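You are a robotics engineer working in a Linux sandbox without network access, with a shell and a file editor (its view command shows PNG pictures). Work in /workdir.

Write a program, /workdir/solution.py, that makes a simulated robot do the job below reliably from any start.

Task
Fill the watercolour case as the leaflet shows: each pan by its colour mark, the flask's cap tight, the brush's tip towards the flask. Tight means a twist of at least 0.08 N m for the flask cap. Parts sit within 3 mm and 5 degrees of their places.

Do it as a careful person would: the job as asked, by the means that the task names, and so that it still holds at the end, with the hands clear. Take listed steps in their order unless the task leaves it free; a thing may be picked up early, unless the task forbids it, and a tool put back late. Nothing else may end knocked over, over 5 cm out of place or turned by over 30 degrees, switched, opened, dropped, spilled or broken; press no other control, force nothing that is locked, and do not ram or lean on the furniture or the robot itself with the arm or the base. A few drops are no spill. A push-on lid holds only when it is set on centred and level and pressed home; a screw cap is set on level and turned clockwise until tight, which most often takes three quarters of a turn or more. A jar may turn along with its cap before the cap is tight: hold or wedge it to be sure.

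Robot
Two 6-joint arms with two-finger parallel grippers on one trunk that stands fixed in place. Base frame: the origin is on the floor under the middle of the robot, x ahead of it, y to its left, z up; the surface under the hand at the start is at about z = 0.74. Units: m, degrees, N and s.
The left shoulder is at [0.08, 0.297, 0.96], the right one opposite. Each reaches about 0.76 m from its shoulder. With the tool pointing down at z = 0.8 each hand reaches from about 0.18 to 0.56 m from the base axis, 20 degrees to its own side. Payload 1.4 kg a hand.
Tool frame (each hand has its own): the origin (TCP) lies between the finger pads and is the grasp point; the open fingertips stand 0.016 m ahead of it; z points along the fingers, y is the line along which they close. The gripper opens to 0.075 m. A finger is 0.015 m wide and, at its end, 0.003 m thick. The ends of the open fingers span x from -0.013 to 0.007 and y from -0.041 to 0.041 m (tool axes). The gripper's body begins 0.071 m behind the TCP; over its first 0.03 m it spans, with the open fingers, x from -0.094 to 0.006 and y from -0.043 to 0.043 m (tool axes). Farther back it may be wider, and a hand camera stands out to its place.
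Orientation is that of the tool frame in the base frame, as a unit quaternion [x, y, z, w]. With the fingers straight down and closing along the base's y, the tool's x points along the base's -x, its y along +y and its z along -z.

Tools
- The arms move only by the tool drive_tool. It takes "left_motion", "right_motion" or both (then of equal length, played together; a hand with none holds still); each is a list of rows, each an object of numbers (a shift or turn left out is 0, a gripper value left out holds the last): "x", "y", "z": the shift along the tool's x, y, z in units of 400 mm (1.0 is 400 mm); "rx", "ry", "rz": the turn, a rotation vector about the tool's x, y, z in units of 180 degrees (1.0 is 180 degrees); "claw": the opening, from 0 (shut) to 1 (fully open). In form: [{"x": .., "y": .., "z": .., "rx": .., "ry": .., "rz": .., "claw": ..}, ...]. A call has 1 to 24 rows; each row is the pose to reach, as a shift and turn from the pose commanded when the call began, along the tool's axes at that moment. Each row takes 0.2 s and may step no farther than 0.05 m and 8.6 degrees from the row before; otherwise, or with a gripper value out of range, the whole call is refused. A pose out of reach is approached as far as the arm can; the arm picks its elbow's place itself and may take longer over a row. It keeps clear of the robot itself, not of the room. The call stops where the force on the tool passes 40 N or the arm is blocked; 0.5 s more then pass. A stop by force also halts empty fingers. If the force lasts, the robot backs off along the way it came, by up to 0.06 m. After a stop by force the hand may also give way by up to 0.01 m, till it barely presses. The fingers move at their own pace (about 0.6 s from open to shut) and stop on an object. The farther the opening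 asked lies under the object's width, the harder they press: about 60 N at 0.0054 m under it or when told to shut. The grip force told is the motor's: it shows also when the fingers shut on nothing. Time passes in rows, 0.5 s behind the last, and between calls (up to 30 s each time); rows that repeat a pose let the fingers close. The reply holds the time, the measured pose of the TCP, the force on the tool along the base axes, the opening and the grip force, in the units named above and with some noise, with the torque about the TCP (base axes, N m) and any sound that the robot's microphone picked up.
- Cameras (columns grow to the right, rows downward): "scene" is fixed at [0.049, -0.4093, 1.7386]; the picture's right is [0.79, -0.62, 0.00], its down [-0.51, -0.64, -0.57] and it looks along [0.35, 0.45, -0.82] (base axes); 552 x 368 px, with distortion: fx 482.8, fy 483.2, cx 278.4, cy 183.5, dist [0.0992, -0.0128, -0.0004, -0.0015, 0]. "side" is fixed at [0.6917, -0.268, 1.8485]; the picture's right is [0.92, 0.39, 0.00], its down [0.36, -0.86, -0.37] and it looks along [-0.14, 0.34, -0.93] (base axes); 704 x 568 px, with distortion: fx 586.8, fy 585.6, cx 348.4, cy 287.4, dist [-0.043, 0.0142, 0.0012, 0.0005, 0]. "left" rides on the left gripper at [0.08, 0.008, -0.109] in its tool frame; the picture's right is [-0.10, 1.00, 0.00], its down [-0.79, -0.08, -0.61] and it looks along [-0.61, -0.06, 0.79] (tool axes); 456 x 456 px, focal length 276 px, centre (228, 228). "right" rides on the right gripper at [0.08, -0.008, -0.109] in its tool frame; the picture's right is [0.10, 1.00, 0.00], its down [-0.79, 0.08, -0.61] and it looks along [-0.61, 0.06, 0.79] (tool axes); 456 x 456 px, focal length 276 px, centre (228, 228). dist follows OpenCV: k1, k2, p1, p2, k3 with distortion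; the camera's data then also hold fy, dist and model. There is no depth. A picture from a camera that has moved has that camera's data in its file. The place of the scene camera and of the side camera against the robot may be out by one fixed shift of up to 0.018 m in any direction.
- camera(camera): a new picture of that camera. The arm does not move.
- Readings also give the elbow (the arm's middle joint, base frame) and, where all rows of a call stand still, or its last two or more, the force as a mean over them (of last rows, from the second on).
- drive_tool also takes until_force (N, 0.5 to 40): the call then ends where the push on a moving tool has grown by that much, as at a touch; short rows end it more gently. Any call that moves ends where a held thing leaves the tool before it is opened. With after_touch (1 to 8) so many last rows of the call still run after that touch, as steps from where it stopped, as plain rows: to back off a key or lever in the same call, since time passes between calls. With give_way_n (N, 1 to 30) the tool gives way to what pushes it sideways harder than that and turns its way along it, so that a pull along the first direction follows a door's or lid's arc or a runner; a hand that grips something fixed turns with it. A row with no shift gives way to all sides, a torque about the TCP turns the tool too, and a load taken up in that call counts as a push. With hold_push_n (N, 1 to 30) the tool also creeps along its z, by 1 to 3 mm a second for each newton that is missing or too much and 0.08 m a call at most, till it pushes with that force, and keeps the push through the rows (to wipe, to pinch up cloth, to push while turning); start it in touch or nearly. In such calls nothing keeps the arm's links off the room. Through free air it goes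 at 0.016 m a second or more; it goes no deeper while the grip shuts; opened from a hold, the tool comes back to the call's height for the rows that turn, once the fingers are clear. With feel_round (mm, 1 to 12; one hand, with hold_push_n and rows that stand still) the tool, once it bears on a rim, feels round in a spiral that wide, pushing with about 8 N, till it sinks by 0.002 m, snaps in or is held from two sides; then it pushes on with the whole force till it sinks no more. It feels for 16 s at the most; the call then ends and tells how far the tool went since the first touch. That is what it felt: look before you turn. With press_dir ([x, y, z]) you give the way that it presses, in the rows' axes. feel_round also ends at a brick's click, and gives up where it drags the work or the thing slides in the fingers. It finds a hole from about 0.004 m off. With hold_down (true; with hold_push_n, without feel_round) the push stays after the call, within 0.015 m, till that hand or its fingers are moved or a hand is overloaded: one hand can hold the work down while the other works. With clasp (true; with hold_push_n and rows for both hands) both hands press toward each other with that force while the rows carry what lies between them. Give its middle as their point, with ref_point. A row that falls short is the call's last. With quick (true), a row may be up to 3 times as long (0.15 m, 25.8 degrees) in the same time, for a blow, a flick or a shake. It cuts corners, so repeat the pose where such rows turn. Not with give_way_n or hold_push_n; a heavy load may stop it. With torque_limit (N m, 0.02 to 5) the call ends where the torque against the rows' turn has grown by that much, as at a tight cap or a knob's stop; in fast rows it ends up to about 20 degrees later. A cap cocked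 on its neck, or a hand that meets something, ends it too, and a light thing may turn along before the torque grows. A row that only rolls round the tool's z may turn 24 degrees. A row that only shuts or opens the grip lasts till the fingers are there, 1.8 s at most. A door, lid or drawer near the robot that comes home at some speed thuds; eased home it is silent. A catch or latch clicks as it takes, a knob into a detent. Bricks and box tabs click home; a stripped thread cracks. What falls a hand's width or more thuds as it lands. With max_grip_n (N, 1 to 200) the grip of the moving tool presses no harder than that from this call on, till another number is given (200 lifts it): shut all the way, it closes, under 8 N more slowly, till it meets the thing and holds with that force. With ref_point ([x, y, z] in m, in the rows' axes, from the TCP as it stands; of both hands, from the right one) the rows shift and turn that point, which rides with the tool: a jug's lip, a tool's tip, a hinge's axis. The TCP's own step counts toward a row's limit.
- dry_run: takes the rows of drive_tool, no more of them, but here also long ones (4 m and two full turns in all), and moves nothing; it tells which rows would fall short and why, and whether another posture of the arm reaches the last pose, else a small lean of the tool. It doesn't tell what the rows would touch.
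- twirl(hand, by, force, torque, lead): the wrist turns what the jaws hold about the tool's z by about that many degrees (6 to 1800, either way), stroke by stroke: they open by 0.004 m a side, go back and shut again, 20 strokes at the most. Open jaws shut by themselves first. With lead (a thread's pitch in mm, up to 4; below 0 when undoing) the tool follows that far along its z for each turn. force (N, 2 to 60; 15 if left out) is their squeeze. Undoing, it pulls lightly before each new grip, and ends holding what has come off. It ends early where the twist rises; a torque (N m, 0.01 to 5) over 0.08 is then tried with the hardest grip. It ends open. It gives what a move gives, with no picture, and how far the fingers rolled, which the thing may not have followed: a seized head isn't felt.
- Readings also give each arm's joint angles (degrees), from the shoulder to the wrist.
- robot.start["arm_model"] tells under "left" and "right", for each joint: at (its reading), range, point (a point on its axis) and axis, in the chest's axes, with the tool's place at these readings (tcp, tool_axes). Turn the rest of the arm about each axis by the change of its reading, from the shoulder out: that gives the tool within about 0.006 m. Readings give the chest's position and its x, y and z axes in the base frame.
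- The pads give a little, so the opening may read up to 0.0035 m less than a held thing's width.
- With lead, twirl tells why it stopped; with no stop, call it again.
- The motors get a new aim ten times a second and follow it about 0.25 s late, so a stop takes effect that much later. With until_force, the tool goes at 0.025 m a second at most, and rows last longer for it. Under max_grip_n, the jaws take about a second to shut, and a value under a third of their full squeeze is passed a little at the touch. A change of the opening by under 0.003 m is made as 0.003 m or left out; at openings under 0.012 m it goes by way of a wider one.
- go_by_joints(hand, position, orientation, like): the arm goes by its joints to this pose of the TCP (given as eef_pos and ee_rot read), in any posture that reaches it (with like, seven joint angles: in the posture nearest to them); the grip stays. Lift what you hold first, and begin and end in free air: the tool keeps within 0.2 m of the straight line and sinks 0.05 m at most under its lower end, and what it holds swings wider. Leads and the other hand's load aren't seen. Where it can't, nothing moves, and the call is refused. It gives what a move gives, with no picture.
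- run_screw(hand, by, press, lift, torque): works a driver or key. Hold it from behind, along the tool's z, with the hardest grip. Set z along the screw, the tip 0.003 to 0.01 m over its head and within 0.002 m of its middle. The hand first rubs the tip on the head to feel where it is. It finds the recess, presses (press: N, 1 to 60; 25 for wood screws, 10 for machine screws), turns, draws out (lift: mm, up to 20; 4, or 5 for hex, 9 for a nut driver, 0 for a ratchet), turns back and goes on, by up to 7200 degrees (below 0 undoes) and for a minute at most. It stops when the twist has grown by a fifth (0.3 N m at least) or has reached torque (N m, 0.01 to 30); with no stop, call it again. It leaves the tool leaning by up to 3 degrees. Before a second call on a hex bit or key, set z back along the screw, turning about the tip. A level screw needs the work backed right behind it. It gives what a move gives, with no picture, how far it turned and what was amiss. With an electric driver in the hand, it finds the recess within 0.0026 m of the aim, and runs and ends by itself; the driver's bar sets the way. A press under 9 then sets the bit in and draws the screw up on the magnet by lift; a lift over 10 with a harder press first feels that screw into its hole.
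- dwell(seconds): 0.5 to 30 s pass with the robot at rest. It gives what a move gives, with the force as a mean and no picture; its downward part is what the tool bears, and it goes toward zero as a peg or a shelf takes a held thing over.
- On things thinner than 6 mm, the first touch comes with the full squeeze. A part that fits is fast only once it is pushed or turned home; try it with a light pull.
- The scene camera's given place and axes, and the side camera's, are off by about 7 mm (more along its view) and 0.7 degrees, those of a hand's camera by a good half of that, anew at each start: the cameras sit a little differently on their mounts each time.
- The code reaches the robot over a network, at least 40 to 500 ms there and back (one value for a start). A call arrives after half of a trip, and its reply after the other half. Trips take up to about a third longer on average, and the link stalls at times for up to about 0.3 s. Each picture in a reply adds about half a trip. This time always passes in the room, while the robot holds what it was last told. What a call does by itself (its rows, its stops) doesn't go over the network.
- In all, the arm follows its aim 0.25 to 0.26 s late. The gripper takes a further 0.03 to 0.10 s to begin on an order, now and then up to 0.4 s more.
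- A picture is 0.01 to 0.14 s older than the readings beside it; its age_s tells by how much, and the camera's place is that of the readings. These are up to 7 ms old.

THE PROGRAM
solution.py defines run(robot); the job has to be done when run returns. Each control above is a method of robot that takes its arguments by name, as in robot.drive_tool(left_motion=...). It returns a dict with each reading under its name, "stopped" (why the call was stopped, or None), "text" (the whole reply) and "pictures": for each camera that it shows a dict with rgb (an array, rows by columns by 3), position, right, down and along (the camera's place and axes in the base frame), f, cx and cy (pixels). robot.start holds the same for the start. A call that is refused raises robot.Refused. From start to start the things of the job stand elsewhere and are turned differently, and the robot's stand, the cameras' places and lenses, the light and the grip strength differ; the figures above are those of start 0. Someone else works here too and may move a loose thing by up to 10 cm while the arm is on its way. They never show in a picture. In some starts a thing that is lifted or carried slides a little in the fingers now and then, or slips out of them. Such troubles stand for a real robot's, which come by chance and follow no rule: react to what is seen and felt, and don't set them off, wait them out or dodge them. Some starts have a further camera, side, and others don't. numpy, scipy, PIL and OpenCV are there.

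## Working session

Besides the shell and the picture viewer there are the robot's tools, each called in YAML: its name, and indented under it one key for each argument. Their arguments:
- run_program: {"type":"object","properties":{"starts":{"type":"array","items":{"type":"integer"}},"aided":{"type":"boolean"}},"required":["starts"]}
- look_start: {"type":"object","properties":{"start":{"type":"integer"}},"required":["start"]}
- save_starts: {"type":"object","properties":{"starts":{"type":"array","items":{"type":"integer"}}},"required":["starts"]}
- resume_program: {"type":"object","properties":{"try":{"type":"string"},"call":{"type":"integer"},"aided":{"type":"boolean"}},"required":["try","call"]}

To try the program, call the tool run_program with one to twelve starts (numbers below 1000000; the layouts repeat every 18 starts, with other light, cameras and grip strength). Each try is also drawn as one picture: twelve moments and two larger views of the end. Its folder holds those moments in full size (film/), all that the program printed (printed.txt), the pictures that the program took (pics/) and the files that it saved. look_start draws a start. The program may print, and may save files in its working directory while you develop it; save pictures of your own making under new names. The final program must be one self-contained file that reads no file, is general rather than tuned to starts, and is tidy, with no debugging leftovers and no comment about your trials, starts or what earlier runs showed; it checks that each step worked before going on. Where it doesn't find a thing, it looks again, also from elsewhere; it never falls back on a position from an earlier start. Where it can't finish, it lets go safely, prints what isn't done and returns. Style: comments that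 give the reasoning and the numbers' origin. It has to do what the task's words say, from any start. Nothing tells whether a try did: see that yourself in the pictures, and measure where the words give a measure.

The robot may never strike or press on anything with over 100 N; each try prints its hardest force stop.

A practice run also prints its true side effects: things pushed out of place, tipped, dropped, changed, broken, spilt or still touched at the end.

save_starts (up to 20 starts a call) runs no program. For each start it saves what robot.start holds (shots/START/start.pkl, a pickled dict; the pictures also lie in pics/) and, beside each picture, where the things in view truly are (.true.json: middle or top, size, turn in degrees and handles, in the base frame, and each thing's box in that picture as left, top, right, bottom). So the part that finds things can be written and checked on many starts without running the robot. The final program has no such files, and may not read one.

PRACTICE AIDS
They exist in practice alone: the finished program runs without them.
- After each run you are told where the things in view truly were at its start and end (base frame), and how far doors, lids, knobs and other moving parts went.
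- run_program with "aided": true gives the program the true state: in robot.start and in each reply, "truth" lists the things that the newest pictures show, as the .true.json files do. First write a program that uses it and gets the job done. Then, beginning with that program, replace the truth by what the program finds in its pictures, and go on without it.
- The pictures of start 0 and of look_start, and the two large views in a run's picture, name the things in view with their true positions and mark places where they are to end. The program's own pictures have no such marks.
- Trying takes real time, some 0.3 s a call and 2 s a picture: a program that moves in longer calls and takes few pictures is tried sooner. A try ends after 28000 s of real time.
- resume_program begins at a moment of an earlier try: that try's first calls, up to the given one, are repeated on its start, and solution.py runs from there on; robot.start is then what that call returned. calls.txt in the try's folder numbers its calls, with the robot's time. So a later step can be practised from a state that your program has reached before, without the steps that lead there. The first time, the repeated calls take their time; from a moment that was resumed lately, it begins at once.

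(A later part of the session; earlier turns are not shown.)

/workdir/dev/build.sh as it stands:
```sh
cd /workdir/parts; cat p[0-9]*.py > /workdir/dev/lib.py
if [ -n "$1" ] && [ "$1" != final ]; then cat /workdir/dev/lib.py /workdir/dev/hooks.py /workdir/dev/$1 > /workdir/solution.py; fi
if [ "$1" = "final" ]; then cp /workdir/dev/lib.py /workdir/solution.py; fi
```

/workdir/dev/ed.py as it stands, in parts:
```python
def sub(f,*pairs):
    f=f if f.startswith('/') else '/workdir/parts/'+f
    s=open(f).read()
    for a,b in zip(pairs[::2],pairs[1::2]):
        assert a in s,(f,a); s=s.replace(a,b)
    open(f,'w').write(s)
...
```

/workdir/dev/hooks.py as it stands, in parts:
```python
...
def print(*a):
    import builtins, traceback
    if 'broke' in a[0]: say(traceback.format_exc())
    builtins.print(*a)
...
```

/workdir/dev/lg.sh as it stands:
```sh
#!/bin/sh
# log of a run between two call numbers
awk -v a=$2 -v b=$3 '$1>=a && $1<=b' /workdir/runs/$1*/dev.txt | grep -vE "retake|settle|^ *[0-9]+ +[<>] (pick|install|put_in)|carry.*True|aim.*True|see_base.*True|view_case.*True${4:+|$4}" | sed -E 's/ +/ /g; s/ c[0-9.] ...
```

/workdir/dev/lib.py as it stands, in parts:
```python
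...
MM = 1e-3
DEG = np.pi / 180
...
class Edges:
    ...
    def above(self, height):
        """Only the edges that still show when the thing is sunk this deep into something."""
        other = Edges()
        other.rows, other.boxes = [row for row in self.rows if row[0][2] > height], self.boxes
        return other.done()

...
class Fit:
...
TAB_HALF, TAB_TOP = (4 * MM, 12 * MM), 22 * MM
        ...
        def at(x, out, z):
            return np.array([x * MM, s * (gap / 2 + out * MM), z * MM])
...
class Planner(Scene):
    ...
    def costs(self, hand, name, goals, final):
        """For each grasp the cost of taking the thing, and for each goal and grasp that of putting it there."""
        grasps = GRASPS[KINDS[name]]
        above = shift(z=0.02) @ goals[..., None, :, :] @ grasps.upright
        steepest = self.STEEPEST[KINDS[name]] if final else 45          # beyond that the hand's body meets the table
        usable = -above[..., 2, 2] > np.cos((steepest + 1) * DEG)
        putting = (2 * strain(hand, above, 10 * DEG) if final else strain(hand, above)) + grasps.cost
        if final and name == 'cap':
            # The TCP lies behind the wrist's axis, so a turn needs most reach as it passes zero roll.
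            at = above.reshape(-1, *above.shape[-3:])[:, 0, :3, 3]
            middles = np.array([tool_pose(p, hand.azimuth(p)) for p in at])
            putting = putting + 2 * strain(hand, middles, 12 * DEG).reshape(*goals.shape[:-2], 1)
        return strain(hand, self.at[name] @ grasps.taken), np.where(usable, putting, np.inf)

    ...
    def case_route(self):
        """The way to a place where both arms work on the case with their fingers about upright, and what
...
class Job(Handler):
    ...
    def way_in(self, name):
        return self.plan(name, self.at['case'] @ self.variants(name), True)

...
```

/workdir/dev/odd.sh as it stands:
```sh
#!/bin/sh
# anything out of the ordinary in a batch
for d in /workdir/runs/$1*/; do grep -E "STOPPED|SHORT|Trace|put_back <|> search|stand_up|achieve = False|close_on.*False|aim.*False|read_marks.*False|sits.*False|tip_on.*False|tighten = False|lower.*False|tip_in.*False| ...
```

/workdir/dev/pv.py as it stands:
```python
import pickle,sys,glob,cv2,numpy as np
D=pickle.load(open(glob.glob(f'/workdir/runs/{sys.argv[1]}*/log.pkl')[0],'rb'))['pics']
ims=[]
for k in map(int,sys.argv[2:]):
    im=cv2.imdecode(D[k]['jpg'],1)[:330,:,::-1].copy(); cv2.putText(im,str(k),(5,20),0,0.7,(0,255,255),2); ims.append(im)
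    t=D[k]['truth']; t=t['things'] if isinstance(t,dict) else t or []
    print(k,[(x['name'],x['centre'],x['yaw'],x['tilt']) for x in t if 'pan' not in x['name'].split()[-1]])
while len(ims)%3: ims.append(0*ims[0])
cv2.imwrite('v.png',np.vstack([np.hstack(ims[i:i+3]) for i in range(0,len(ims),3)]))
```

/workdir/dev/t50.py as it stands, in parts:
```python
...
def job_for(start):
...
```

```bash
cd /workdir; cat runs/064*/dev.txt | sed -E 's/ +/ /g' | cut -c1-160
```

```text
 479 > achieve flask
 479 > install flask
 479 > pick flask 
 484 see p0 flask 20.0m 209.4m = True (659.5,-282.0,0.8,3.0)true(656,-284,0,94,t0)
 485 settle right (654.8,-282.3,35.9,3.0) = 17.1m [ -6.7 0.1 -15.7]
 486 close_on <flask right w32 lean25 c3.0 gap31.2> = True 
 487 see_held <flask right w32 lean25 c3.0 gap31.2> p1 = True [ 1.1 0.1 0.3 -0.2 -0.2 0. ]
 488 < pick = <flask right w32 lean25 c3.0 gap31.2> 
 488 > put_back <flask right w32 lean25 c3.0 gap31.2>
 489 carry <flask right w32 lean25 c3.0 gap31.2> (530.0,-280.0,20.0,0.0) = True 
 490 see_held <flask right w32 lean25 c3.0 gap31.2> p2 = True [ 0. 0. 0. 0. 0. -0.]
 493 < put_back = None 
 493 < install = False 
 495 view_case right = True (365.6,-90.5,0.0,65.6)true(369,-92,0,65,t0)
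 495 > install flask
 495 > pick flask 
 498 see p4 flask 20.0m 209.4m = True (529.0,-283.6,-1.1,0.6)true(529,-282,0,90,t0)
 502 settle right (529.0,-283.6,32.9,0.0) = 0.9m [ 0.5 0.2 -0.6]
 503 close_on <flask right w32 lean0 c0.0 gap31.2> = True 
 504 see_held <flask right w32 lean0 c0.0 gap31.2> p5 = True [ 0.2 -1.4 0.1 0.2 0.2 0.1]
 505 < pick = <flask right w32 lean0 c0.0 gap31.2> 
 505 > put_in <flask right w32 lean0 c0.0 gap31.2>
 507 carry <flask right w32 lean0 c0.0 gap31.2> (374.7,2.0,41.9,155.6) = True 
 508 see_held <flask right w32 lean0 c0.0 gap31.2> p6 = True [-0. -0. -0. -0. -0. 0.]
 508 see_base p6 (88.0,30.0,-727.6,90.0) = True (365.1,-89.6,0.1,65.6)true(369,-92,0,65,t0)
 508 aim <flask right w32 lean0 c0.0 gap31.2> (88.0,30.0,-727.6,90.0) 29.5m = True 
 511 settle right (374.7,4.3,66.6,-28.5) = 0.6m [ 0.3 0.2 -0.5]
 512 tip_in <flask right w32 lean0 c0.0 gap31.2> (374.1,2.9,12.5,155.6) 0 = True [-2.1 -0.6 -0.6 -0.1 0.5 0.1]
 515 see_base p7 (88.0,30.0,-727.6,0.0) = True (365.3,-90.7,0.7,65.4)true(369,-92,0,65,t0)
 515 sits p7 flask = True fit79/0.96 [ 0. -0.2 0.3 0.3 -0.1 0.1] true(379,1,12,-115,t0)
 515 < put_in = True 
 515 < install = True 
 515 < achieve = True 
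 515 CHECKPOINT achieve ('flask',) t=964.2 cpu=1
 515 PEAK MB 135
```

```bash
cd /workdir; for d in runs/04[7-9]* runs/05* runs/06[12]*; do [ -f $d/dev.txt ] && grep -E "lower <insert|aim <insert.*False" $d/dev.txt | sed -E "s/ +/ /g" | awk -v n=$(basename $d) '{s=s" "$2":"$5":"$6":"($0~/True/?"ok":"NO")} END{if(s)print n s}'; done | sed 's/lower://g; s/lean/l/g' | awk '{printf "%s | ", $0} END{print ""}'
```

```text
049_start143 w8:l0:ok | 049_start144 w8:l0:ok | 049_start145 w24:l5:ok | 049_start146 w24:l25:ok | 049_start147 w8:l0:ok | 049_start148 w8:l5:ok | 055_start143 w8:l0:ok | 055_start145 w24:l0:ok | 055_start148 w8:l5:ok | 055_start149 w8:l5:ok | 055_start150 w8:l0:ok | 055_start151 w8:l5:ok | 056_start152 w8:l5:NO w8:l5:ok | 056_start153 w24:l20:ok | 056_start154 w8:l25:ok | 056_start155 w8:l20:ok | 056_start156 w8:l5:ok | 056_start166 w8:l5:ok | 059_start157 w8:l25:ok | 059_start158 w8:l10:ok | 059_start159 w8:l20:ok | 059_start160 aim:w24:l25:NO w8:l5:ok | 059_start161 w8:l0:ok | 059_start166 w8:l5:ok | 061_start159 w8:l20:ok | 061_start162 w8:l5:ok | 061_start163 w24:l5:ok | 061_start164 w24:l15:NO w24:l15:NO w24:l15:ok | 061_start165 w8:l0:ok | 061_start172 w8:l25:ok | 062_start167 w8:l10:ok | 062_start168 w8:l0:ok | 062_start169 w8:l0:ok | 062_start170 w8:l20:ok | 062_start171 w24:l20:NO w24:l20:ok | 062_start182 w24:l25:NO w24:l25:NO aim:w24:l25:NO w8:l15:ok | 
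```

```bash
cd /workdir/dev; cat > e1.py <<'E'
from ed import *
sub('p6_plan.py','''        usable = -above[..., 2, 2] > np.cos((steepest + 1) * DEG)
''','''        if final and name == 'insert':          # held by the tab's ends and leaning more, it hides the case's walls
            steepest = np.where(grasps.width > 2 * min(TAB_HALF) + MM, 10, steepest)
        usable = -above[..., 2, 2] > np.cos((steepest + 1) * DEG)
''')
E
python e1.py; sh build.sh x7.py; awk 'length>120' lib.py; grep -n TAB_HALF lib.py | head -3; python - <<'E'
import sys; sys.path.insert(0,'/workdir/dev')
from t50 import *
for s in range(18):
    job=job_for(s); way,bl=job.case_route()
    if way is not None: job.at['case']=way[-1]
    h=job.way_in('insert')
    print(s,None if way is None else way[-1][:2,3].round(2),bl,h and (h.hand.side,round(h.width,3),round(h.cost,1)))
E
```

```text
468:TAB_HALF, TAB_TOP = (4 * MM, 12 * MM), 22 * MM
508:    return edges.box((0, 0, (TAB_TOP + PLATE) / 2), np.add((*TAB_HALF, (TAB_TOP - PLATE) / 2), MM)).done()
621:TAB_SOLID = ((0, 0, (TAB_TOP + PLATE) / 2), (*TAB_HALF, (TAB_TOP - PLATE) / 2))
0 [0.36 0.01] ['green'] None
1 [ 0.36 -0.08] ['blue', 'green'] ('left', np.float64(0.024), np.float64(1.5))
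2 [ 0.36 -0.08] ['orange', 'blue', 'green'] None
3 [0.39 0.04] ['yellow', 'flask'] None
4 [ 0.36 -0.05] ['orange'] None
5 [ 0.36 -0.05] [] None
6 [0.36 0.04] ['blue', 'green'] None
7 [0.36 0.04] [] None
8 None [] None
9 [0.36 0.04] ['green'] ('left', np.float64(0.008), np.float64(2.8))
10 [ 0.39 -0.08] [] ('left', np.float64(0.008), np.float64(1.3))
11 [0.36 0.01] ['orange'] ('left', np.float64(0.008), np.float64(1.5))
12 [ 0.36 -0.02] ['green', 'flask'] ('left', np.float64(0.008), np.float64(2.5))
13 [ 0.36 -0.08] ['blue'] ('left', np.float64(0.008), np.float64(3.8))
14 [0.36 0.04] ['orange', 'blue', 'green'] ('left', np.float64(0.008), np.float64(1.3))
15 [0.42 0.04] ['green'] ('left', np.float64(0.008), np.float64(1.0))
16 [ 0.36 -0.05] ['orange', 'green'] None
17 [0.36 0.01] ['blue', 'flask', 'cap'] None
```

run_program:
  starts: [173,174,175,176,178,179]
  aided: true

```text
start 173: the program ran to its end; ended at 865 s after 445 calls; force stops 0; side effects: none; picture: runs/065_start173/film.png
truly, at the start (base frame, m): watercolour case middle [0.601, -0.021, 0.752], turned 147.0 degrees; pan insert middle [0.626, 0.294, 0.751], turned -105.0 degrees; paint pan middle [0.506, -0.268, 0.747], turned 163.0 degrees; paint pan middle [0.411, 0.108, 0.747], turned 59.0 degrees; paint pan middle [0.482, 0.32, 0.747], turned -1.0 degrees; paint pan middle [0.499, -0.389, 0.747], turned -30.0 degrees; paint pan middle [0.49, 0.167, 0.747], turned -59.0 degrees; paint pan middle [0.628, -0.213, 0.747], turned -78.0 degrees; paint pan middle [0.331, -0.203, 0.747], turned -7.0 degrees; paint pan middle [0.333, 0.141, 0.747], turned 118.0 degrees; water flask middle [0.569, -0.264, 0.764], turned 34.0 degrees; wash brush middle [0.668, -0.31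, 0.757], turned -126.0 degrees; flask cap middle [0.543, -0.334, 0.747], turned 8.0 degrees
truly, at the end (base frame, m): watercolour case middle [0.365, -0.024, 0.752], turned 173.0 degrees; pan insert middle [0.393, -0.045, 0.763], turned 174.0 degrees; paint pan middle [0.444, -0.076, 0.759], turned 173.0 degrees; paint pan middle [0.408, -0.072, 0.759], turned -7.0 degrees; paint pan middle [0.372, -0.068, 0.759], turned 173.0 degrees; paint pan middle [0.337, -0.064, 0.759], turned -7.0 degrees; paint pan middle [0.449, -0.026, 0.759], turned 173.0 degrees; paint pan middle [0.414, -0.022, 0.759], turned -6.0 degrees; paint pan middle [0.377, -0.018, 0.759], turned -7.0 degrees; paint pan middle [0.341, -0.013, 0.759], turned -6.0 degrees; water flask middle [0.274, -0.043, 0.776], turned 82.0 degrees; wash brush middle [0.388, 0.032, 0.764], turned 174.0 degrees; flask cap middle [0.274, -0.043, 0.797], turned 175.0 degrees
The case is filled.

start 174: the program ran to its end; ended at 908 s after 443 calls; force stops 0; side effects: none; picture: runs/065_start174/film.png
truly, at the start (base frame, m): watercolour case middle [0.528, 0.024, 0.752], turned 6.0 degrees; pan insert middle [0.592, 0.222, 0.751], turned 0.0 degrees; paint pan middle [0.541, -0.201, 0.747], turned -59.0 degrees; paint pan middle [0.484, 0.367, 0.747], turned -102.0 degrees; paint pan middle [0.33, 0.382, 0.747], turned -53.0 degrees; paint pan middle [0.441, -0.316, 0.747], turned 160.0 degrees; paint pan middle [0.432, 0.153, 0.747], turned 125.0 degrees; paint pan middle [0.362, -0.142, 0.747], turned -146.0 degrees; paint pan middle [0.413, -0.207, 0.747], turned 110.0 degrees; paint pan middle [0.363, 0.297, 0.747], turned 29.0 degrees; water flask middle [0.493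, -0.115, 0.764], turned -83.0 degrees; wash brush middle [0.616, -0.193, 0.757], turned -63.0 degrees; flask cap middle [0.562, -0.307, 0.747], turned -80.0 degrees
truly, at the end (base frame, m): watercolour case middle [0.367, -0.026, 0.752], turned -61.0 degrees; pan insert middle [0.368, 0.009, 0.763], turned -62.0 degrees; paint pan middle [0.365, 0.068, 0.759], turned -62.0 degrees; paint pan middle [0.382, 0.037, 0.759], turned -62.0 degrees; paint pan middle [0.399, 0.005, 0.759], turned -62.0 degrees; paint pan middle [0.416, -0.027, 0.759], turned 118.0 degrees; paint pan middle [0.321, 0.045, 0.759], turned 118.0 degrees; paint pan middle [0.338, 0.013, 0.759], turned 118.0 degrees; paint pan middle [0.355, -0.018, 0.759], turned 118.0 degrees; paint pan middle [0.371, -0.05, 0.759], turned 118.0 degrees; water flask middle [0.435, -0.089, 0.776], turned 27.0 degrees; wash brush middle [0.308, -0.04, 0.764], turned -61.0 degrees; flask cap middle [0.435, -0.089, 0.797], turned 126.0 degrees
The case is filled.

start 175: the program ran to its end; ended at 1141 s after 526 calls; force stops 0; side effects: none; picture: runs/065_start175/film.png
truly, at the start (base frame, m): watercolour case middle [0.59, -0.098, 0.752], turned 178.0 degrees; pan insert middle [0.639, 0.163, 0.751], turned -85.0 degrees; paint pan middle [0.275, -0.239, 0.747], turned 90.0 degrees; paint pan middle [0.529, 0.045, 0.747], turned -1.0 degrees; paint pan middle [0.301, 0.192, 0.747], turned 30.0 degrees; paint pan middle [0.314, -0.335, 0.747], turned 30.0 degrees; paint pan middle [0.349, -0.028, 0.747], turned -135.0 degrees; paint pan middle [0.537, -0.31, 0.747], turned 51.0 degrees; paint pan middle [0.429, -0.339, 0.747], turned -90.0 degrees; paint pan middle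 [0.479, 0.249, 0.747], turned 41.0 degrees; water flask middle [0.597, -0.28, 0.764], turned 146.0 degrees; wash brush middle [0.699, -0.281, 0.757], turned -75.0 degrees; flask cap middle [0.441, -0.26, 0.747], turned 115.0 degrees; brush rest middle [0.697, -0.273, 0.748], turned -75.0 degrees
truly, at the end (base frame, m): watercolour case middle [0.361, -0.084, 0.752], turned 175.0 degrees; pan insert middle [0.389, -0.104, 0.763], turned 175.0 degrees; paint pan middle [0.441, -0.134, 0.759], turned 175.0 degrees; paint pan middle [0.405, -0.131, 0.759], turned -5.0 degrees; paint pan middle [0.369, -0.128, 0.759], turned -5.0 degrees; paint pan middle [0.333, -0.125, 0.759], turned 175.0 degrees; paint pan middle [0.445, -0.084, 0.759], turned -5.0 degrees; paint pan middle [0.409, -0.081, 0.759], turned 175.0 degrees; paint pan middle [0.373, -0.078, 0.759], turned -5.0 degrees; paint pan middle [0.337, -0.074, 0.759], turned -5.0 degrees; water flask middle [0.271, -0.107, 0.776], turned -97.0 degrees; wash brush middle [0.382, -0.027, 0.764], turned 175.0 degrees; flask cap middle [0.271, -0.107, 0.797], turned -133.0 degrees
The case is filled.

start 176: the program ran to its end; ended at 909 s after 466 calls; force stops 0; side effects: none; picture: runs/065_start176/film.png
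truly, at the start (base frame, m): watercolour case middle [0.562, 0.071, 0.752], turned -89.0 degrees; pan insert middle [0.568, 0.425, 0.751], turned -153.0 degrees; paint pan middle [0.447, -0.172, 0.747], turned -77.0 degrees; paint pan middle [0.312, 0.17, 0.747], turned -47.0 degrees; paint pan middle [0.397, 0.34, 0.747], turned 180.0 degrees; paint pan middle [0.582, -0.37, 0.747], turned -93.0 degrees; paint pan middle [0.274, 0.104, 0.747], turned -109.0 degrees; paint pan middle [0.373, -0.033, 0.747], turned -75.0 degrees; paint pan middle [0.448, -0.333, 0.747], turned -43.0 degrees; paint pan middle [0.521, 0.256, 0.747], turned 132.0 degrees; water flask middle [0.514, -0.112, 0.764], turned 125.0 degrees; wash brush middle [0.626, -0.191, 0.757], turned -111.0 degrees; flask cap middle [0.393, -0.139, 0.747], turned -54.0 degrees
truly, at the end (base frame, m): watercolour case middle [0.4, 0.051, 0.752], turned -137.0 degrees; pan insert middle [0.434, 0.058, 0.763], turned -136.0 degrees; paint pan middle [0.491, 0.077, 0.759], turned -137.0 degrees; paint pan middle [0.464, 0.052, 0.759], turned -137.0 degrees; paint pan middle [0.438, 0.027, 0.759], turned 43.0 degrees; paint pan middle [0.412, 0.003, 0.759], turned -137.0 degrees; paint pan middle [0.456, 0.113, 0.759], turned -136.0 degrees; paint pan middle [0.43, 0.088, 0.759], turned -136.0 degrees; paint pan middle [0.404, 0.063, 0.759], turned 44.0 degrees; paint pan middle [0.377, 0.038, 0.759], turned 44.0 degrees; water flask middle [0.357, -0.032, 0.776], turned 133.0 degrees; wash brush middle [0.373, 0.105, 0.764], turned -136.0 degrees; flask cap middle [0.357, -0.032, 0.797], turned -43.0 degrees
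The case is filled.

start 178: the program ran to its end; ended at 978 s after 506 calls; force stops 0; side effects: none; picture: runs/065_start178/film.png
truly, at the start (base frame, m): watercolour case middle [0.612, -0.115, 0.752], turned -1.0 degrees; pan insert middle [0.631, 0.133, 0.751], turned 7.0 degrees; paint pan middle [0.413, -0.339, 0.747], turned 51.0 degrees; paint pan middle [0.285, 0.05, 0.747], turned 126.0 degrees; paint pan middle [0.405, 0.217, 0.747], turned 107.0 degrees; paint pan middle [0.419, -0.481, 0.747], turned 2.0 degrees; paint pan middle [0.449, 0.124, 0.747], turned 133.0 degrees; paint pan middle [0.401, -0.166, 0.747], turned -104.0 degrees; paint pan middle [0.368, -0.434, 0.747], turned -8.0 degrees; paint pan middle [0.5, 0.184, 0.747], turned -3.0 degrees; water flask middle [0.496, -0.269, 0.764], turned -83.0 degrees; wash brush middle [0.669, -0.31, 0.757], turned -80.0 degrees; flask cap middle [0.476, -0.412, 0.747], turned -170.0 degrees; brush rest middle [0.667, -0.301, 0.748], turned -80.0 degrees
truly, at the end (base frame, m): watercolour case middle [0.368, -0.087, 0.752], turned -4.0 degrees; pan insert middle [0.34, -0.066, 0.763], turned -5.0 degrees; paint pan middle [0.288, -0.037, 0.759], turned 176.0 degrees; paint pan middle [0.324, -0.04, 0.759], turned 176.0 degrees; paint pan middle [0.36, -0.043, 0.759], turned 176.0 degrees; paint pan middle [0.395, -0.046, 0.759], turned 176.0 degrees; paint pan middle [0.284, -0.087, 0.759], turned -5.0 degrees; paint pan middle [0.319, -0.09, 0.759], turned 176.0 degrees; paint pan middle [0.355, -0.093, 0.759], turned -5.0 degrees; paint pan middle [0.391, -0.095, 0.759], turned -5.0 degrees; water flask middle [0.459, -0.064, 0.776], turned 85.0 degrees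; wash brush middle [0.349, -0.144, 0.764], turned -4.0 degrees; flask cap middle [0.459, -0.064, 0.797], turned 10.0 degrees
The case is filled.

start 179: the program ran to its end; ended at 1129 s after 606 calls; force stops 0; side effects: none; picture: runs/065_start179/film.png
truly, at the start (base frame, m): watercolour case middle [0.501, 0.108, 0.752], turned -99.0 degrees; pan insert middle [0.686, 0.134, 0.751], turned 86.0 degrees; paint pan middle [0.356, -0.159, 0.747], turned 123.0 degrees; paint pan middle [0.273, 0.257, 0.747], turned -33.0 degrees; paint pan middle [0.528, 0.356, 0.747], turned 48.0 degrees; paint pan middle [0.303, -0.23, 0.747], turned -103.0 degrees; paint pan middle [0.313, 0.093, 0.747], turned 173.0 degrees; paint pan middle [0.498, -0.164, 0.747], turned -98.0 degrees; paint pan middle [0.568, -0.252, 0.747], turned -85.0 degrees; paint pan middle [0.446, 0.413, 0.747], turned -46.0 degrees; water flask middle [0.528, -0.084, 0.764], turned 173.0 degrees; wash brush middle [0.688, -0.116, 0.757], turned -112.0 degrees; flask cap middle [0.479, -0.084, 0.747], turned -92.0 degrees
truly, at the end (base frame, m): watercolour case middle [0.359, 0.019, 0.752], turned -97.0 degrees; pan insert middle [0.38, 0.047, 0.763], turned -97.0 degrees; paint pan middle [0.411, 0.098, 0.759], turned -97.0 degrees; paint pan middle [0.407, 0.062, 0.759], turned -97.0 degrees; paint pan middle [0.403, 0.026, 0.759], turned 83.0 degrees; paint pan middle [0.398, -0.01, 0.759], turned -97.0 degrees; paint pan middle [0.361, 0.104, 0.759], turned -97.0 degrees; paint pan middle [0.357, 0.068, 0.759], turned -97.0 degrees; paint pan middle [0.353, 0.032, 0.759], turned -97.0 degrees; paint pan middle [0.349, -0.004, 0.759], turned -97.0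 degrees; water flask middle [0.378, -0.072, 0.776], turned -97.0 degrees; wash brush middle [0.303, 0.043, 0.764], turned -97.0 degrees; flask cap middle [0.378, -0.072, 0.797], turned -37.0 degrees
The case is filled.
```

```bash
cd /workdir; sh dev/odd.sh 065
```

```text
065_start173: 317 tip_in black; 405 STOPPED drive_tool; 414 STOPPED drive_tool;
065_start174: 403 STOPPED drive_tool; 410 STOPPED drive_tool;
065_start175: 78 see blue; 212 sits red; 373 tip_on cap; 398 tip_on cap; 425 tip_on cap; 488 STOPPED drive_tool; 505 close_on brush;
065_start176: 176 tip_in yellow; 307 tip_in brown; 423 STOPPED drive_tool; 429 STOPPED drive_tool; 463 sits brush;
065_start178: 291 sits green; 390 tip_on cap; 461 STOPPED drive_tool; 470 STOPPED drive_tool;
065_start179: 160 search insert; 170 STOPPED drive_tool; 173 put_back insert; 174 search insert; 223 sits yellow; 225 sits yellow; 227 sits yellow; 258 sits yellow; 356 sits green; 387 STOPPED drive_tool; 390 put_back black; 391 search black; 397 stand_up lying; 419 close_on lying; 429 close_on lying; 429 stand_up =; 432 search black; 468 see black; 468 see black; 468 search black; 567 STOPPED drive_tool; 574 STOPPED drive_tool; 597 sits brush;
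```

```bash
cd /workdir; awk '$1>=345 && $1<=460' runs/065_start175/dev.txt | grep -vE "carry|aim.*True" | sed -E 's/ +/ /g; s/<cap ([a-z]+) w29 lean0 c[0-9.]+ gap/<\1 /' | cut -c1-130 | head -50; echo; sh dev/lg.sh 065_start179 162 260 "see_held" 130 | head -40;  sh dev/lg.sh 065_start179 380 500 "see_held" 130
```

```text
 348 settle right (442.7,-260.0,19.5,180.0) = 2.3m [-2.1 -0.2 -1. ]
 349 close_on <right 27.7> = True 
 350 see_held <right 27.7> p93 = True [-1.5 0.3 0.7 -0.1 -0.1 0. ]
 351 < pick = <right 27.7> 
 351 > put_in <right 27.7>
 354 see_held <right 27.7> p94 = True [ 0. -0. 0. 0. 0. 0.]
 354 see_base p94 (88.0,30.0,-689.6,-60.0) = True (364.0,-80.7,-1.4,175.3)true(361,-84,0,175,t0)
 359 settle right (285.0,-106.2,78.5,-92.0) 1.0m = 1.5m [-1.2 -0.9 -0.2]
 365 settle right (285.1,-104.7,78.5,-92.0) 1.0m = 1.2m [-0.7 -0.3 0.9]
 368 settle right (284.9,-107.7,78.5,-92.0) 1.0m = 0.8m [-0.4 0.6 -0.5]
 371 settle right (285.0,-106.2,78.5,-92.0) 1.0m = 0.5m [-0.1 -0.4 -0.3]
 373 tip_on <right 27.7> (273.9,-103.4,49.0,115.3) 0 = False [-0.6 -1.4 9.5 -0.3 0.7 -0.1]
 375 see_held <right 27.7> p95 = True [ 0. -0. 0. -0. 0. 0.]
 375 see_base p95 (88.0,30.0,-689.6,-60.0) = True (364.7,-82.2,-1.6,175.0)true(361,-84,0,175,t0)
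 380 settle right (285.5,-107.1,78.6,-92.3) 1.0m = 1.5m [-1.1 -0.6 -0.8]
 386 settle right (285.7,-104.1,78.6,-92.3) 1.0m = 0.6m [-0.2 -0.5 0.2]
 392 settle right (285.2,-110.1,78.6,-92.3) 1.0m = 1.7m [-0.7 -1.5 -0.5]
 396 settle right (285.6,-105.6,78.6,-92.3) 1.0m = 1.0m [-0.8 -0.3 0.5]
 398 tip_on <right 27.7> (274.4,-104.4,48.8,115.0) 1 = False [ 0.7 -4. 9.8 -0.8 0.1 0.1]
 400 see_held <right 27.7> p96 = True [ 0. -0. 0. 0. 0. -0.]
 400 see_base p96 (88.0,30.0,-689.6,-60.0) = True (364.7,-81.9,-1.9,175.0)true(361,-84,0,175,t0)
 405 settle right (285.5,-106.9,78.7,-92.3) 1.0m = 1.4m [-1. -0.8 -0.6]
 411 settle right (285.6,-105.4,78.7,-92.3) 1.0m = 1.3m [-1.2 -0.6 0.1]
 417 settle right (285.4,-108.4,78.7,-92.3) 1.0m = 0.9m [ 0.4 0.4 -0.8]
 423 settle right (285.5,-106.9,78.7,-92.3) 1.0m = 1.7m [-1.2 -0.8 -1. ]
 425 tip_on <right 27.7> (274.4,-104.1,48.5,115.0) 2 = False [-1.5 -2.1 10. -0.4 0.6 -0.1]
 427 see_held <right 27.7> p97 = True [ 0. -0. 0. 0. 0. -0.]
 427 see_base p97 (88.0,30.0,-689.6,-60.0) = True (364.5,-81.7,-1.8,175.1)true(361,-84,0,175,t0)
 429 settle right (285.4,-106.7,78.7,-92.3) 1.0m = 0.9m [-0.6 0.3 -0.5]
 435 settle right (285.7,-103.8,78.7,-92.3) 1.0m = 1.5m [-1. -1.1 0.3]
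 441 settle right (285.1,-109.7,78.7,-92.3) 1.0m = 1.2m [-0.8 -0.4 -0.7]
 447 settle right (285.5,-105.3,78.7,-92.3) 1.0m = 1.8m [-1.3 -0.9 -0.8]
 449 tip_on <right 27.7> (274.3,-104.0,48.6,115.1) 3 = True [ 0.7 1. 6.4 0.4 0.6 -0.1]
 449 > tighten
 451 settle right (274.3,-104.0,71.1,0.0) = 0.4m [-0.2 0.3 -0.2]
 453 twist right way18(274.3,-104.0,71.1,0.0) = False 0.04 0.0281
 455 settle right (274.3,-104.0,71.1,0.0) = 0.8m [-0.7 0. -0.4]
 457 twist right way18(274.3,-104.0,71.1,0.0) = False 0.07 0.0281
 459 settle right (274.3,-104.0,71.1,0.0) = 1.5m [-1.1 -0.7 -0.7]

 162 see p55 insert 160.0m 3141.6m = True (594.9,161.8,0.1,90.9)true(592,163,0,91,t0)
 162 < search = True 
 162 < pull_insert = True 
 162 > set_aside insert
 164 see p56 insert 20.0m 209.4m = True (595.5,161.1,0.6,90.9)true(592,163,0,91,t0)
 167 close_on <insert left w8 l25 g7.3> = True 
 170 STOPPED drive_tool stopped in row 7 (left hand): the held thing left the tool; the commanded pose is now the measured one
 173 carry <insert left w8 l25 g0.0> (530.0,240.0,20.0,0.0) = False 
 173 > put_back <insert left w8 l25 g0.0>
 174 > search insert
 176 see_base p58 (-241.4,141.1,-722.7,97.1) = False (358.9,17.0,0.0,-97.0)true(359,19,0,-97,t0)
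 176 see_askew p58 insert 120.0m 3141.6m = True insert(563.9,189.5,0.0,68.7)t0true(560,192,0,69,t0)
 176 < search = True 
 176 < put_back = None 
 176 < set_aside = True 
 179 see p59 insert 20.0m 209.4m = True (565.9,188.9,0.2,68.7)true(560,192,0,69,t0)
 183 close_on <insert left w24 l10 g23.0> = True 
 195 lower <insert left w24 l10 g23.0> (380.5,44.4,12.6,-97.0) 0 = True [ 0.2 -0.1 -0.8 0.2 -0.2 0.1]
 198 sits p62 insert = True fit371/0.99 [-0.5 -0.6 -0.6 0.2 -0.2 0. ] true(380,47,12,-97,t0)
 198 read_marks p62 = None True
 198 < achieve = True 
 198 CHECKPOINT achieve ('insert',) t=395.1 cpu=58
 198 > achieve yellow
 204 see p63 yellow 20.0m 209.4m = True (354.2,-161.4,1.4,-56.8)true(356,-159,0,123,t0)
 209 close_on <yellow right w32 l20 g30.7> = True 
 220 tip_in <yellow right w32 l20 g30.7> (410.1,98.0,11.5,83.3) 0 = True [-2.1 -2.2 2.2 -0.3 0. -0.1]
 223 sits p66 yellow = False fit47/0.81 [-1.1 0.5 0. -0.1 -0.7 0.3] true(411,98,12,-97,t0)
 225 sits p67 yellow = False fit54/0.79 [-0.8 0.8 0.2 0.3 -0.9 0.1] true(411,98,12,-97,t0)
 227 sits p68 yellow = False fit53/0.78 [-0.6 0.5 0.3 0.1 -0.8 -0.1] true(411,98,12,-97,t0)
 234 see_askew p70 yellow 15.0m 261.8m = True yellow(413.9,98.5,14.0,-95.1)t18true(411,98,12,-97,t0)
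 236 see_askew p71 yellow 15.0m 261.8m = True yellow(415.3,96.2,13.5,-96.4)t23true(411,98,12,-97,t0)
 241 close_on <yellow left w21 l5 g19.8> = True 
 255 tip_in <yellow left w21 l5 g19.8> (412.1,95.5,11.8,-96.3) 0 = True [ 0. 0.4 1.9 -0.1 0.3 0. ]
 258 sits p76 yellow = False fit49/0.79 [ 0.2 0.8 0.3 -0.4 0.2 0.3] true(412,96,12,-97,t0)
 260 sits p77 yellow = True fit68/1.00 [0.4 0.6 0.3 0.2 0. 0.2] true(412,96,12,-97,t0)
 260 < achieve = True 
 260 CHECKPOINT achieve ('yellow',) t=498.7 cpu=60
 260 > achieve orange
 384 close_on <black left w21 l0 g20.0> = True 
 387 STOPPED drive_tool stopped in row 10 (left hand): the held thing left the tool; the commanded pose is now the measured one
 390 carry <black left w21 l0 g0.0> (350.2,-6.6,36.0,-96.9) = False 
 390 > put_back <black left w21 l0 g0.0>
 391 > search black
 397 see_askew p105 black 120.0m 3141.6m = True lying pan(415.2,120.1,15.3,83.2)t36true(411,97,12,-97,t0)
 397 > stand_up lying pan
 401 see_askew p106 lying pan 15.0m 261.8m = True lying pan(409.4,122.6,36.3,82.9)t31true(411,97,12,-97,t0)
 405 see_askew p107 lying pan 15.0m 261.8m = True lying pan(419.4,133.2,37.5,80.8)t10true(411,97,12,-97,t0)
 407 see_askew p108 lying pan 15.0m 261.8m = True lying pan(418.3,111.3,59.4,82.8)t21true(411,97,12,-97,t0)
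 410 see_askew p109 lying pan 15.0m 261.8m = True lying pan(404.9,131.5,63.7,86.9)t18true(411,97,12,-97,t0)
 412 see_askew p110 lying pan 15.0m 261.8m = True lying pan(417.6,129.4,66.7,83.7)t8true(411,97,12,-97,t0)
 419 close_on <lying pan left w32 l25 g54.0> = False 
 422 see_askew p111 lying pan 15.0m 261.8m = True lying pan(415.7,116.0,67.3,83.5)t11true(411,97,12,-97,t0)
 429 close_on <lying pan left w32 l25 g53.5> = False 
 429 < stand_up = False 
 429 < search = False 
 429 < put_back = None 
 432 > search black
 466 < search = True 
 468 see p129 black 20.0m 209.4m = False (484.7,225.3,-0.1,-84.9)true(482,228,0,-85,t0)
 468 see p129 black 130.0m 3141.6m = False (484.7,225.3,-0.1,-84.9)true(482,228,0,-85,t0)
 468 > search black
 470 see p130 black 160.0m 3141.6m = True (485.0,225.1,-0.6,-85.0)true(482,228,0,-85,t0)
 470 < search = True 
 472 see p131 black 20.0m 209.4m = True (484.3,226.8,0.5,-84.9)true(482,228,0,-85,t0)
 477 close_on <black left w21 l0 g20.0> = True 
 486 tip_in <black left w21 l0 g20.0> (349.2,-5.9,11.5,-96.8) 0 = True [-0. 1.4 1.2 -0.3 -0.6 -0.2]
 489 sits p134 black = True fit68/1.00 [ 0.1 -0. -0.1 0.2 0.1 0.1] true(349,-4,12,-97,t0)
 489 < achieve = True 
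 489 CHECKPOINT achieve ('black',) t=905.8 cpu=79
 489 > achieve flask
 493 see p135 flask 20.0m 209.4m = True (487.4,-240.0,0.6,89.7)true(487,-236,0,-91,t0)
 495 close_on <flask right w32 l0 g31.0> = True 
```

```bash
cd /workdir/dev; awk '$1>=386 && $1<=398' ../runs/065_start179/dev.txt | sed -E 's/ +/ /g' | cut -c1-150; python pv.py 065_start179 103 104 105 106 129 66 | cut -c1-60; cat t44.py
```

```text
 386 < pick = <black left w21 lean0 c0.8 gap20.0> 
 386 > put_in <black left w21 lean0 c0.8 gap20.0>
 387 STOPPED drive_tool stopped in row 10 (left hand): the held thing left the tool; the commanded pose is now the measured one
 390 carry <black left w21 lean0 c0.8 gap0.0> (350.2,-6.6,36.0,-96.9) = False 
 390 > put_back <black left w21 lean0 c0.8 gap0.0>
 391 > search black
 397 see_base p105 (23.7,-7.6,-704.3,-0.1) = True (358.8,17.0,-1.9,-96.8)true(359,19,0,-97,t0)
 397 see_askew p105 black 120.0m 3141.6m = True lying pan(415.2,120.1,15.3,83.2)t36true(411,97,12,-97,t0)
 397 > stand_up lying pan
 397 > pick lying pan 
103 [('watercolour case', [0.359, 0.019, 0.752], -97.0, 0), 
104 [('watercolour case', [0.359, 0.019, 0.752], -97.0, 0), 
105 [('watercolour case', [0.359, 0.019, 0.752], -97.0, 0), 
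106 [('watercolour case', [0.359, 0.019, 0.752], -97.0, 0), 
129 [('watercolour case', [0.359, 0.019, 0.752], -97.0, 0), 
66 [('watercolour case', [0.359, 0.019, 0.752], -97.0, 0), (
import re, glob, pickle, numpy as np, sys
from lib import *
np.set_printoptions(precision=1, suppress=True)
for f in sorted(glob.glob('/workdir/runs/0[345][0-9]_*/dev.txt')):
    if int(f.split('/')[3][:3]) < 37: continue
    L = open(f).read().split('\n')
    i = next((i for i, l in enumerate(L) if 'carry <cap' in l and any('tip_on' in x for x in L[i:i + 16])), None)
    if i is None: continue
    try:
        pn = int(re.search(r' p(\d+) ', L[i + 1])[1])
        P = pickle.load(open(f.replace('dev.txt', 'log.pkl'), 'rb'))['pics']; e = P[pn]
        t = e['truth']; t = t['things'] if isinstance(t, dict) else t
        cap = next(x for x in t if x['name'] == 'flask cap'); fl = next(x for x in t if x['name'] == 'water flask')
        c = [float(x) for x in re.search(r'= True \(([^)]*)\)', L[i + 2])[1].split(',')]
    except Exception as ex: continue
    case = flat(c[0] * MM, c[1] * MM, TABLE + c[2] * MM, c[3] * DEG); neck = apply(case, (*SOCKET, FLOOR))
    est = e['at']['cap'][:3, 3] - neck
    true = np.r_[np.subtract(cap['centre'], fl['centre'])[:2], cap['foot_top_z'][0] - fl['foot_top_z'][0]]
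    tool = forward(e['side'], e['q']); along = unit(-tool[:3, 0] * (1, 1, 0)); across = np.cross(UP, along)
    d = (true - est) / MM
    j = next((j for j in range(i, len(L)) if 'tip_on' in L[j] and 'True' in L[j]), len(L))
    hooks = sum(1 for l in L[i:j] if 'settle' in l and '1.0m =' in l)
    print(f.split('/')[3], e['side'][0], f"lean {tilt_of(tool @ FINGERS_DOWN)/DEG:.0f} along {d @ along:.1f} across {d @ across:.1f} z {d[2]:.1f} hooks {hooks}")
```

View /workdir/dev/v.png

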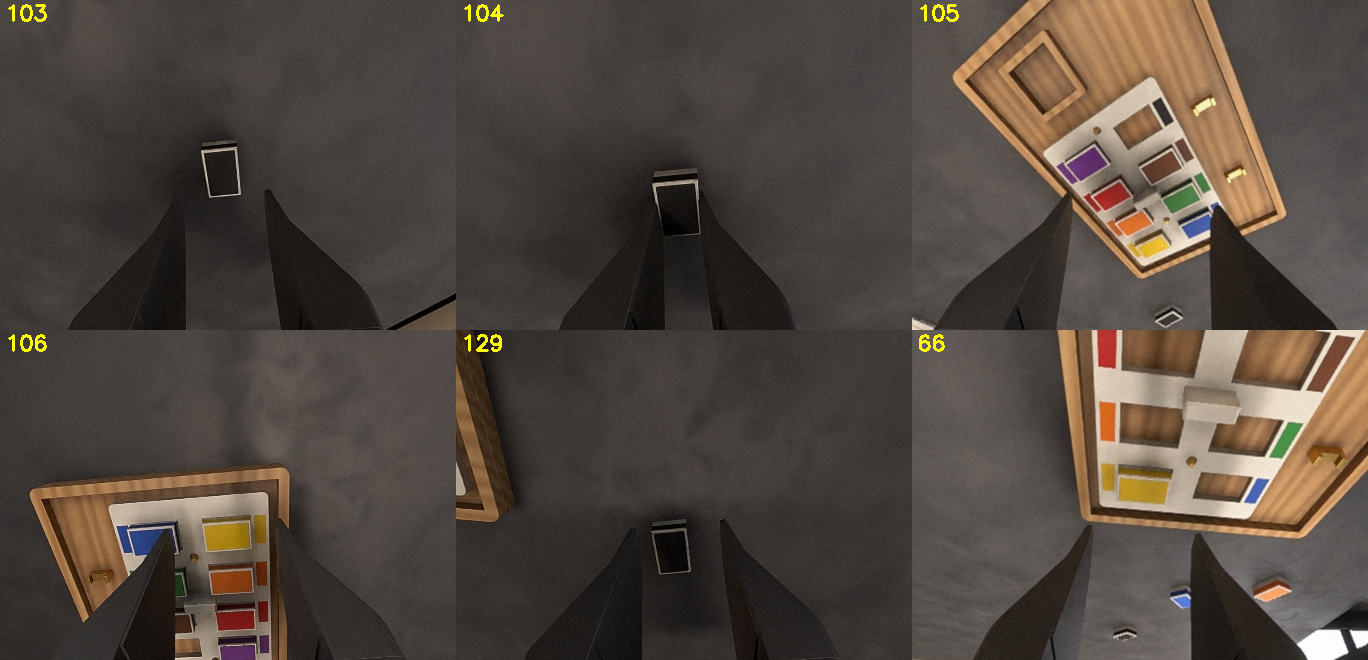

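```bash
cd /workdir/dev; cat ../parts/p3_models.py | sed -n 1,192p | grep -nE -A22 "^def pan_edges|^def lying|^def upturned|^def tumbled" | head -90; sed -n 185,252p ../parts/p2_vision.py; grep -n "def overlay" -A14 m.py
```

```text
60:def pan_edges():
61-    """The paint stands 1 mm proud of a white rim; below that a painted band runs round the white body."""
62-    edges, spacing = Edges(), dict(trim=2 * MM, step=2.5 * MM)
63-    for out in SIDES:
64-        edges.side((0, 0, PAN_RIM), PAINT_HALF, out, out, 'white', 'paint', [out], **spacing)
65-        edges.side((0, 0, BAND_TOP), BAND_HALF, out, UP - out, 'white', 'rim', [out], **spacing)
66-        edges.side((0, 0, PAN_TOP), PAINT_HALF, out, out, 'white', 'paint', [-out, out + 0.8 * UP], **spacing)
67-        edges.side((0, 0, PAN_RIM), PAN_HALF, out, -out, 'white', 'rim', [-out, out + 0.8 * UP], **spacing)
68-        edges.side((0, 0, PAN_RIM), PAN_HALF, out, -out, 'any', 'rim', [-out - 0.8 * UP], **spacing)
69-        edges.side((0, 0, BAND_FOOT), BAND_HALF, out, -UP, 'white', 'band', [faces(out, 0.35)], **spacing)
70-        edges.side((0, 0, 1 * MM), PAN_HALF, out, UP, 'white', 'foot', [faces(out, 0.35)], **spacing)
71-    return edges.done()
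72-
73-
74-def flask_edges():
75-    """Mostly the outline: the side towards the camera is darker than the shoulder only in a steep view."""
76-    edges = Edges().block((0, 0), FLASK_HALF, 1.3 * MM, SHOULDER, 'cold', 'body')
77-    for out in SIDES:
78-        edges.side((0, 0, SHOULDER), FLASK_HALF, out, -out, 'blue', 'shoulder', [out, 0.45 * UP - out], trim=3 * MM)
79-    edges.circle(FLASK_TOP * UP, MOUTH_RADIUS, False, 'blue', 'neck', 24)
80-    edges.circle(FLASK_TOP * UP, NECK_RADIUS, True, 'blue', 'neck', 24, lambda out: [faces(out), 0.45 * UP - out])
81-    return edges.box((0, 0, 43 * MM), (9 * MM, 9 * MM, 4 * MM)).done()
82-
--
84:def lying_flask_edges():
85-    """With the neck along x. From the foot's side the neck's end shows as an outline, from the other the mouth does."""
86-    radius, end, ahead = FLASK_HALF[0], FLASK_TOP - SHOULDER / 2, SIDES[0]
87-    edges = Edges().block((0, 0), (SHOULDER / 2, radius), 1 * MM, 2 * radius, 'cold', 'body')
88-    for angle in np.arange(0, 360, 20) * DEG:
89-        out, centre = np.array([0, np.cos(angle), np.sin(angle)]), end * ahead + radius * UP
90-        along = np.cross(ahead, out)
91-        edges.point(centre + NECK_RADIUS * out, along, -ahead, 'cold', 'neck', [0.3 * UP - ahead, out - 0.3 * UP])
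92-        edges.point(centre + MOUTH_RADIUS * out, along, out, 'blue', 'neck', [faces(ahead, 0.3)])
93-    return edges.box((end - 6 * MM, 0, radius), (5 * MM, 9 * MM, 9 * MM)).done()
94-
95-
96:def lying_pan_edges():
97-    """On a long side, with the paint towards x: the white foot, and the thin white rim beyond the band."""
98-    top, length, band, rim = 2 * PAN_HALF[0], PAN_HALF[1], BAND_FOOT - PAN_TOP / 2, BAND_TOP - PAN_TOP / 2
99-    middle = (band - PAN_TOP / 2) / 2, 0
100-    edges = Edges().block(middle, (BAND_FOOT / 2, length), 0.5 * MM, top, 'white', 'foot', SIDES[1:])
101-    edges.line((band, -length, top), (band, length, top), (-1, 0, 0), 'white', 'band')
102-    return edges.line((rim, -length, top), (rim, length, top), (1, 0, 0), 'white', 'rim').done()
103-
104-
105-def cap_edges():
106-    """The outline only: on the near side the top's edge and the ribs' upper ends look alike. The smooth
107-    top is 0.5 mm narrower than the ribs, and dark where the hand shades it."""
108-    edges = Edges().circle(CAP_TOP * UP, CAP_RADIUS - 0.5 * MM, True, 'any', 'top', 48, lambda out: [0.2 * UP - out])
109-    return edges.circle(0 * UP, CAP_RADIUS - 0.2 * MM, True, 'white', 'foot', 48, lambda out: [faces(out, 0.3)]).done()
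110-
111-
112-def brush_edges():
113-    """As seen from along its z; the handle tapers over its last 14 mm to a radius of 2.7 mm. Its flanks
114-    are shaded, so that it looks 0.3 mm a side thinner than it is."""
115-    edges, end, radius = Edges(), BRUSH_HALF[0], BRUSH_HALF[1] - 0.3 * MM
116-    for s in (1, -1):
117-        taper = 14 * MM - end, s * radius, 0
118-        edges.line(taper, (HANDLE_END, s * radius, 0), (0, -s, 0), 'crimson', 'handle', step=4 * MM)
def find_steps(picture, channels, pixels, normal, reach):
    """Offset along each normal of the clearest dark-to-bright step within reach pixels, and its slope in grey
    levels a pixel. In the channel 'any', every change of colour counts."""
    offsets = np.arange(-reach - 1.0, reach + 1.01, 0.25)
    line = pixels[:, None] + offsets[:, None] * normal[:, None]
    along = (normal[:, ::-1] * (1, -1))[:, None]
    slope = np.zeros((len(line), len(offsets) - 4), np.float32)
    for name in set(channels):
        rows, image = channels == name, picture.rgb if name == 'any' else picture.channel(name)
        profile = np.mean([sample(image, line[rows] + aside * along[rows], cv2.INTER_CUBIC) for aside in (-1, 0, 1)], 0)
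        change = profile[:, 4:] - profile[:, :-4]
        slope[rows] = 0.5 * norm(change) if name == 'any' else change
    offsets, middle = offsets[3:-3], slope[:, 1:-1]
    peak = (middle >= slope[:, :-2]) & (middle > slope[:, 2:])
    best = np.argmax(np.where(peak, middle, 0) * np.exp(-0.5 * (offsets / reach) ** 2), 1)
    rows = np.arange(len(best))
    low, top, high = slope[rows, best], slope[rows, best + 1], slope[rows, best + 2]
    fine = np.clip(0.5 * (high - low) / np.maximum(2 * top - low - high, 1e-6), -1, 1)
    return offsets[best] + 0.25 * fine, np.where(peak[rows, best], top, 0)


class Fit:
    """A thing's pose T in a camera's frame. count edge points agree with it: that is share of those in
    view, and whole of those that face the camera."""

    def __init__(self, T, information=np.zeros((6, 6)), good=(), parts=(), possible=1):
        self.T, self.information = T, information
        self.count = int(np.sum(good))
        self.share, self.whole = self.count / max(len(good), 1), self.count / possible
        self.parts = {part: (good[parts == part].sum(), (parts == part).sum()) for part in set(parts)}

    def covariance(self, beforehand=(2.0,) * 6):
        """Errors of neighbouring edge points go together, so the formal scatter is doubled and has a floor."""
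        return (np.linalg.inv(self.information / 4 + np.diag(np.power(beforehand, -2)))
                + np.diag(np.repeat((0.3 * MM, 0.05 * DEG), 3) ** 2))


def fit_edges(picture, edges, T, sigma, reaches=(6, 4, 2.5, 1.5, 1.5), prior=None, least_slope=4.0):
    """Move the pose T till the model's edges lie on the picture's. sigma tells how far (shift and turn, in
    the thing's axes) the pose may plausibly lie from the prior. Blur and shade make bright things look a
    fraction of a pixel larger or smaller, which must not pass for nearness: that is a seventh unknown."""
    prior, bloom = T if prior is None else prior, 0.0
    stiffness = np.diag(1 / np.square(np.r_[sigma, 0.15]))
    for reach in reaches:
        index, pixels, normal = edge_pixels(picture, T, edges)
        if len(index) < 8:
            return Fit(T)
        offset, slope = find_steps(picture, edges.channels[index], pixels, normal, reach)
        goal, points = pixels + offset[:, None] * normal, edges.points[index]
        trust = np.clip(slope / (4 * least_slope), 0, 1) * (slope > least_slope)
        noise = max(0.25, reach / 4 - 0.15)        # pixels; a quarter pixel is the scatter on a clean edge
        for _ in range(4):
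            pixels = picture.project(apply(T, points))
            miss = ((goal - pixels) * normal).sum(1) - bloom
            moves = [np.broadcast_to(e, points.shape) for e in np.eye(3)] + [np.cross(e, points) for e in np.eye(3)]
            J = np.stack([((picture.project(apply(T, points + 1e-6 * move)) - pixels) * normal).sum(1) / 1e-6
                          for move in moves] + [np.ones(len(points))], 1)
            weight = trust / (1 + (miss / (1.5 * noise)) ** 2) ** 2 / noise ** 2
            information = J.T @ (J * weight[:, None])
            step = np.linalg.solve(information + stiffness,
                                   J.T @ (weight * miss) + stiffness @ np.r_[to_vec(inv(T) @ prior), -bloom])
            T, bloom = T @ from_vec(step[:6]), bloom + step[6]
    good = (slope > least_slope) & (abs(miss) < 0.8)
    shared = information[6, :6]          # what the bloom could explain as well
    information = information[:6, :6] - np.outer(shared, shared) / (information + stiffness)[6, 6]
    return Fit(T, information, good, edges.parts[index], max(edges.unhidden(inv(T)[:3, 3]).sum(), len(index)))


22:def overlay(pic,items,scale=2,crop=None):
23-    import lib
24-    im=np.clip(pic.rgb,0,255).astype(np.uint8)[...,::-1].copy()
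25-    im[pic.clear==0]=(im[pic.clear==0]*.6+np.array([40,0,40])).astype(np.uint8)
26-    im=cv2.resize(im,None,fx=scale,fy=scale,interpolation=cv2.INTER_CUBIC)
27-    for model,T,col in items:
28-        e=model; idx,px,n=lib.edge_pixels(pic,T,e)
29-        for u in px: cv2.circle(im,tuple(np.rint(((u+.5)*scale-.5)*8).astype(int)),6,col,-1,cv2.LINE_AA,3)
30-    if crop is not None:
31-        x0,y0,x1,y1=[int(v*scale) for v in crop]; im=im[max(y0,0):y1,max(x0,0):x1]
32-    return im
33-def lm(path,out='/tmp/v.png',sel=None,cols=4,scale=1.0,gain=1.0,crop=None):
34-    import pickle
35-    L=pickle.load(open(path,'rb')); ims=[]
36-    for k,e in enumerate(L):
```

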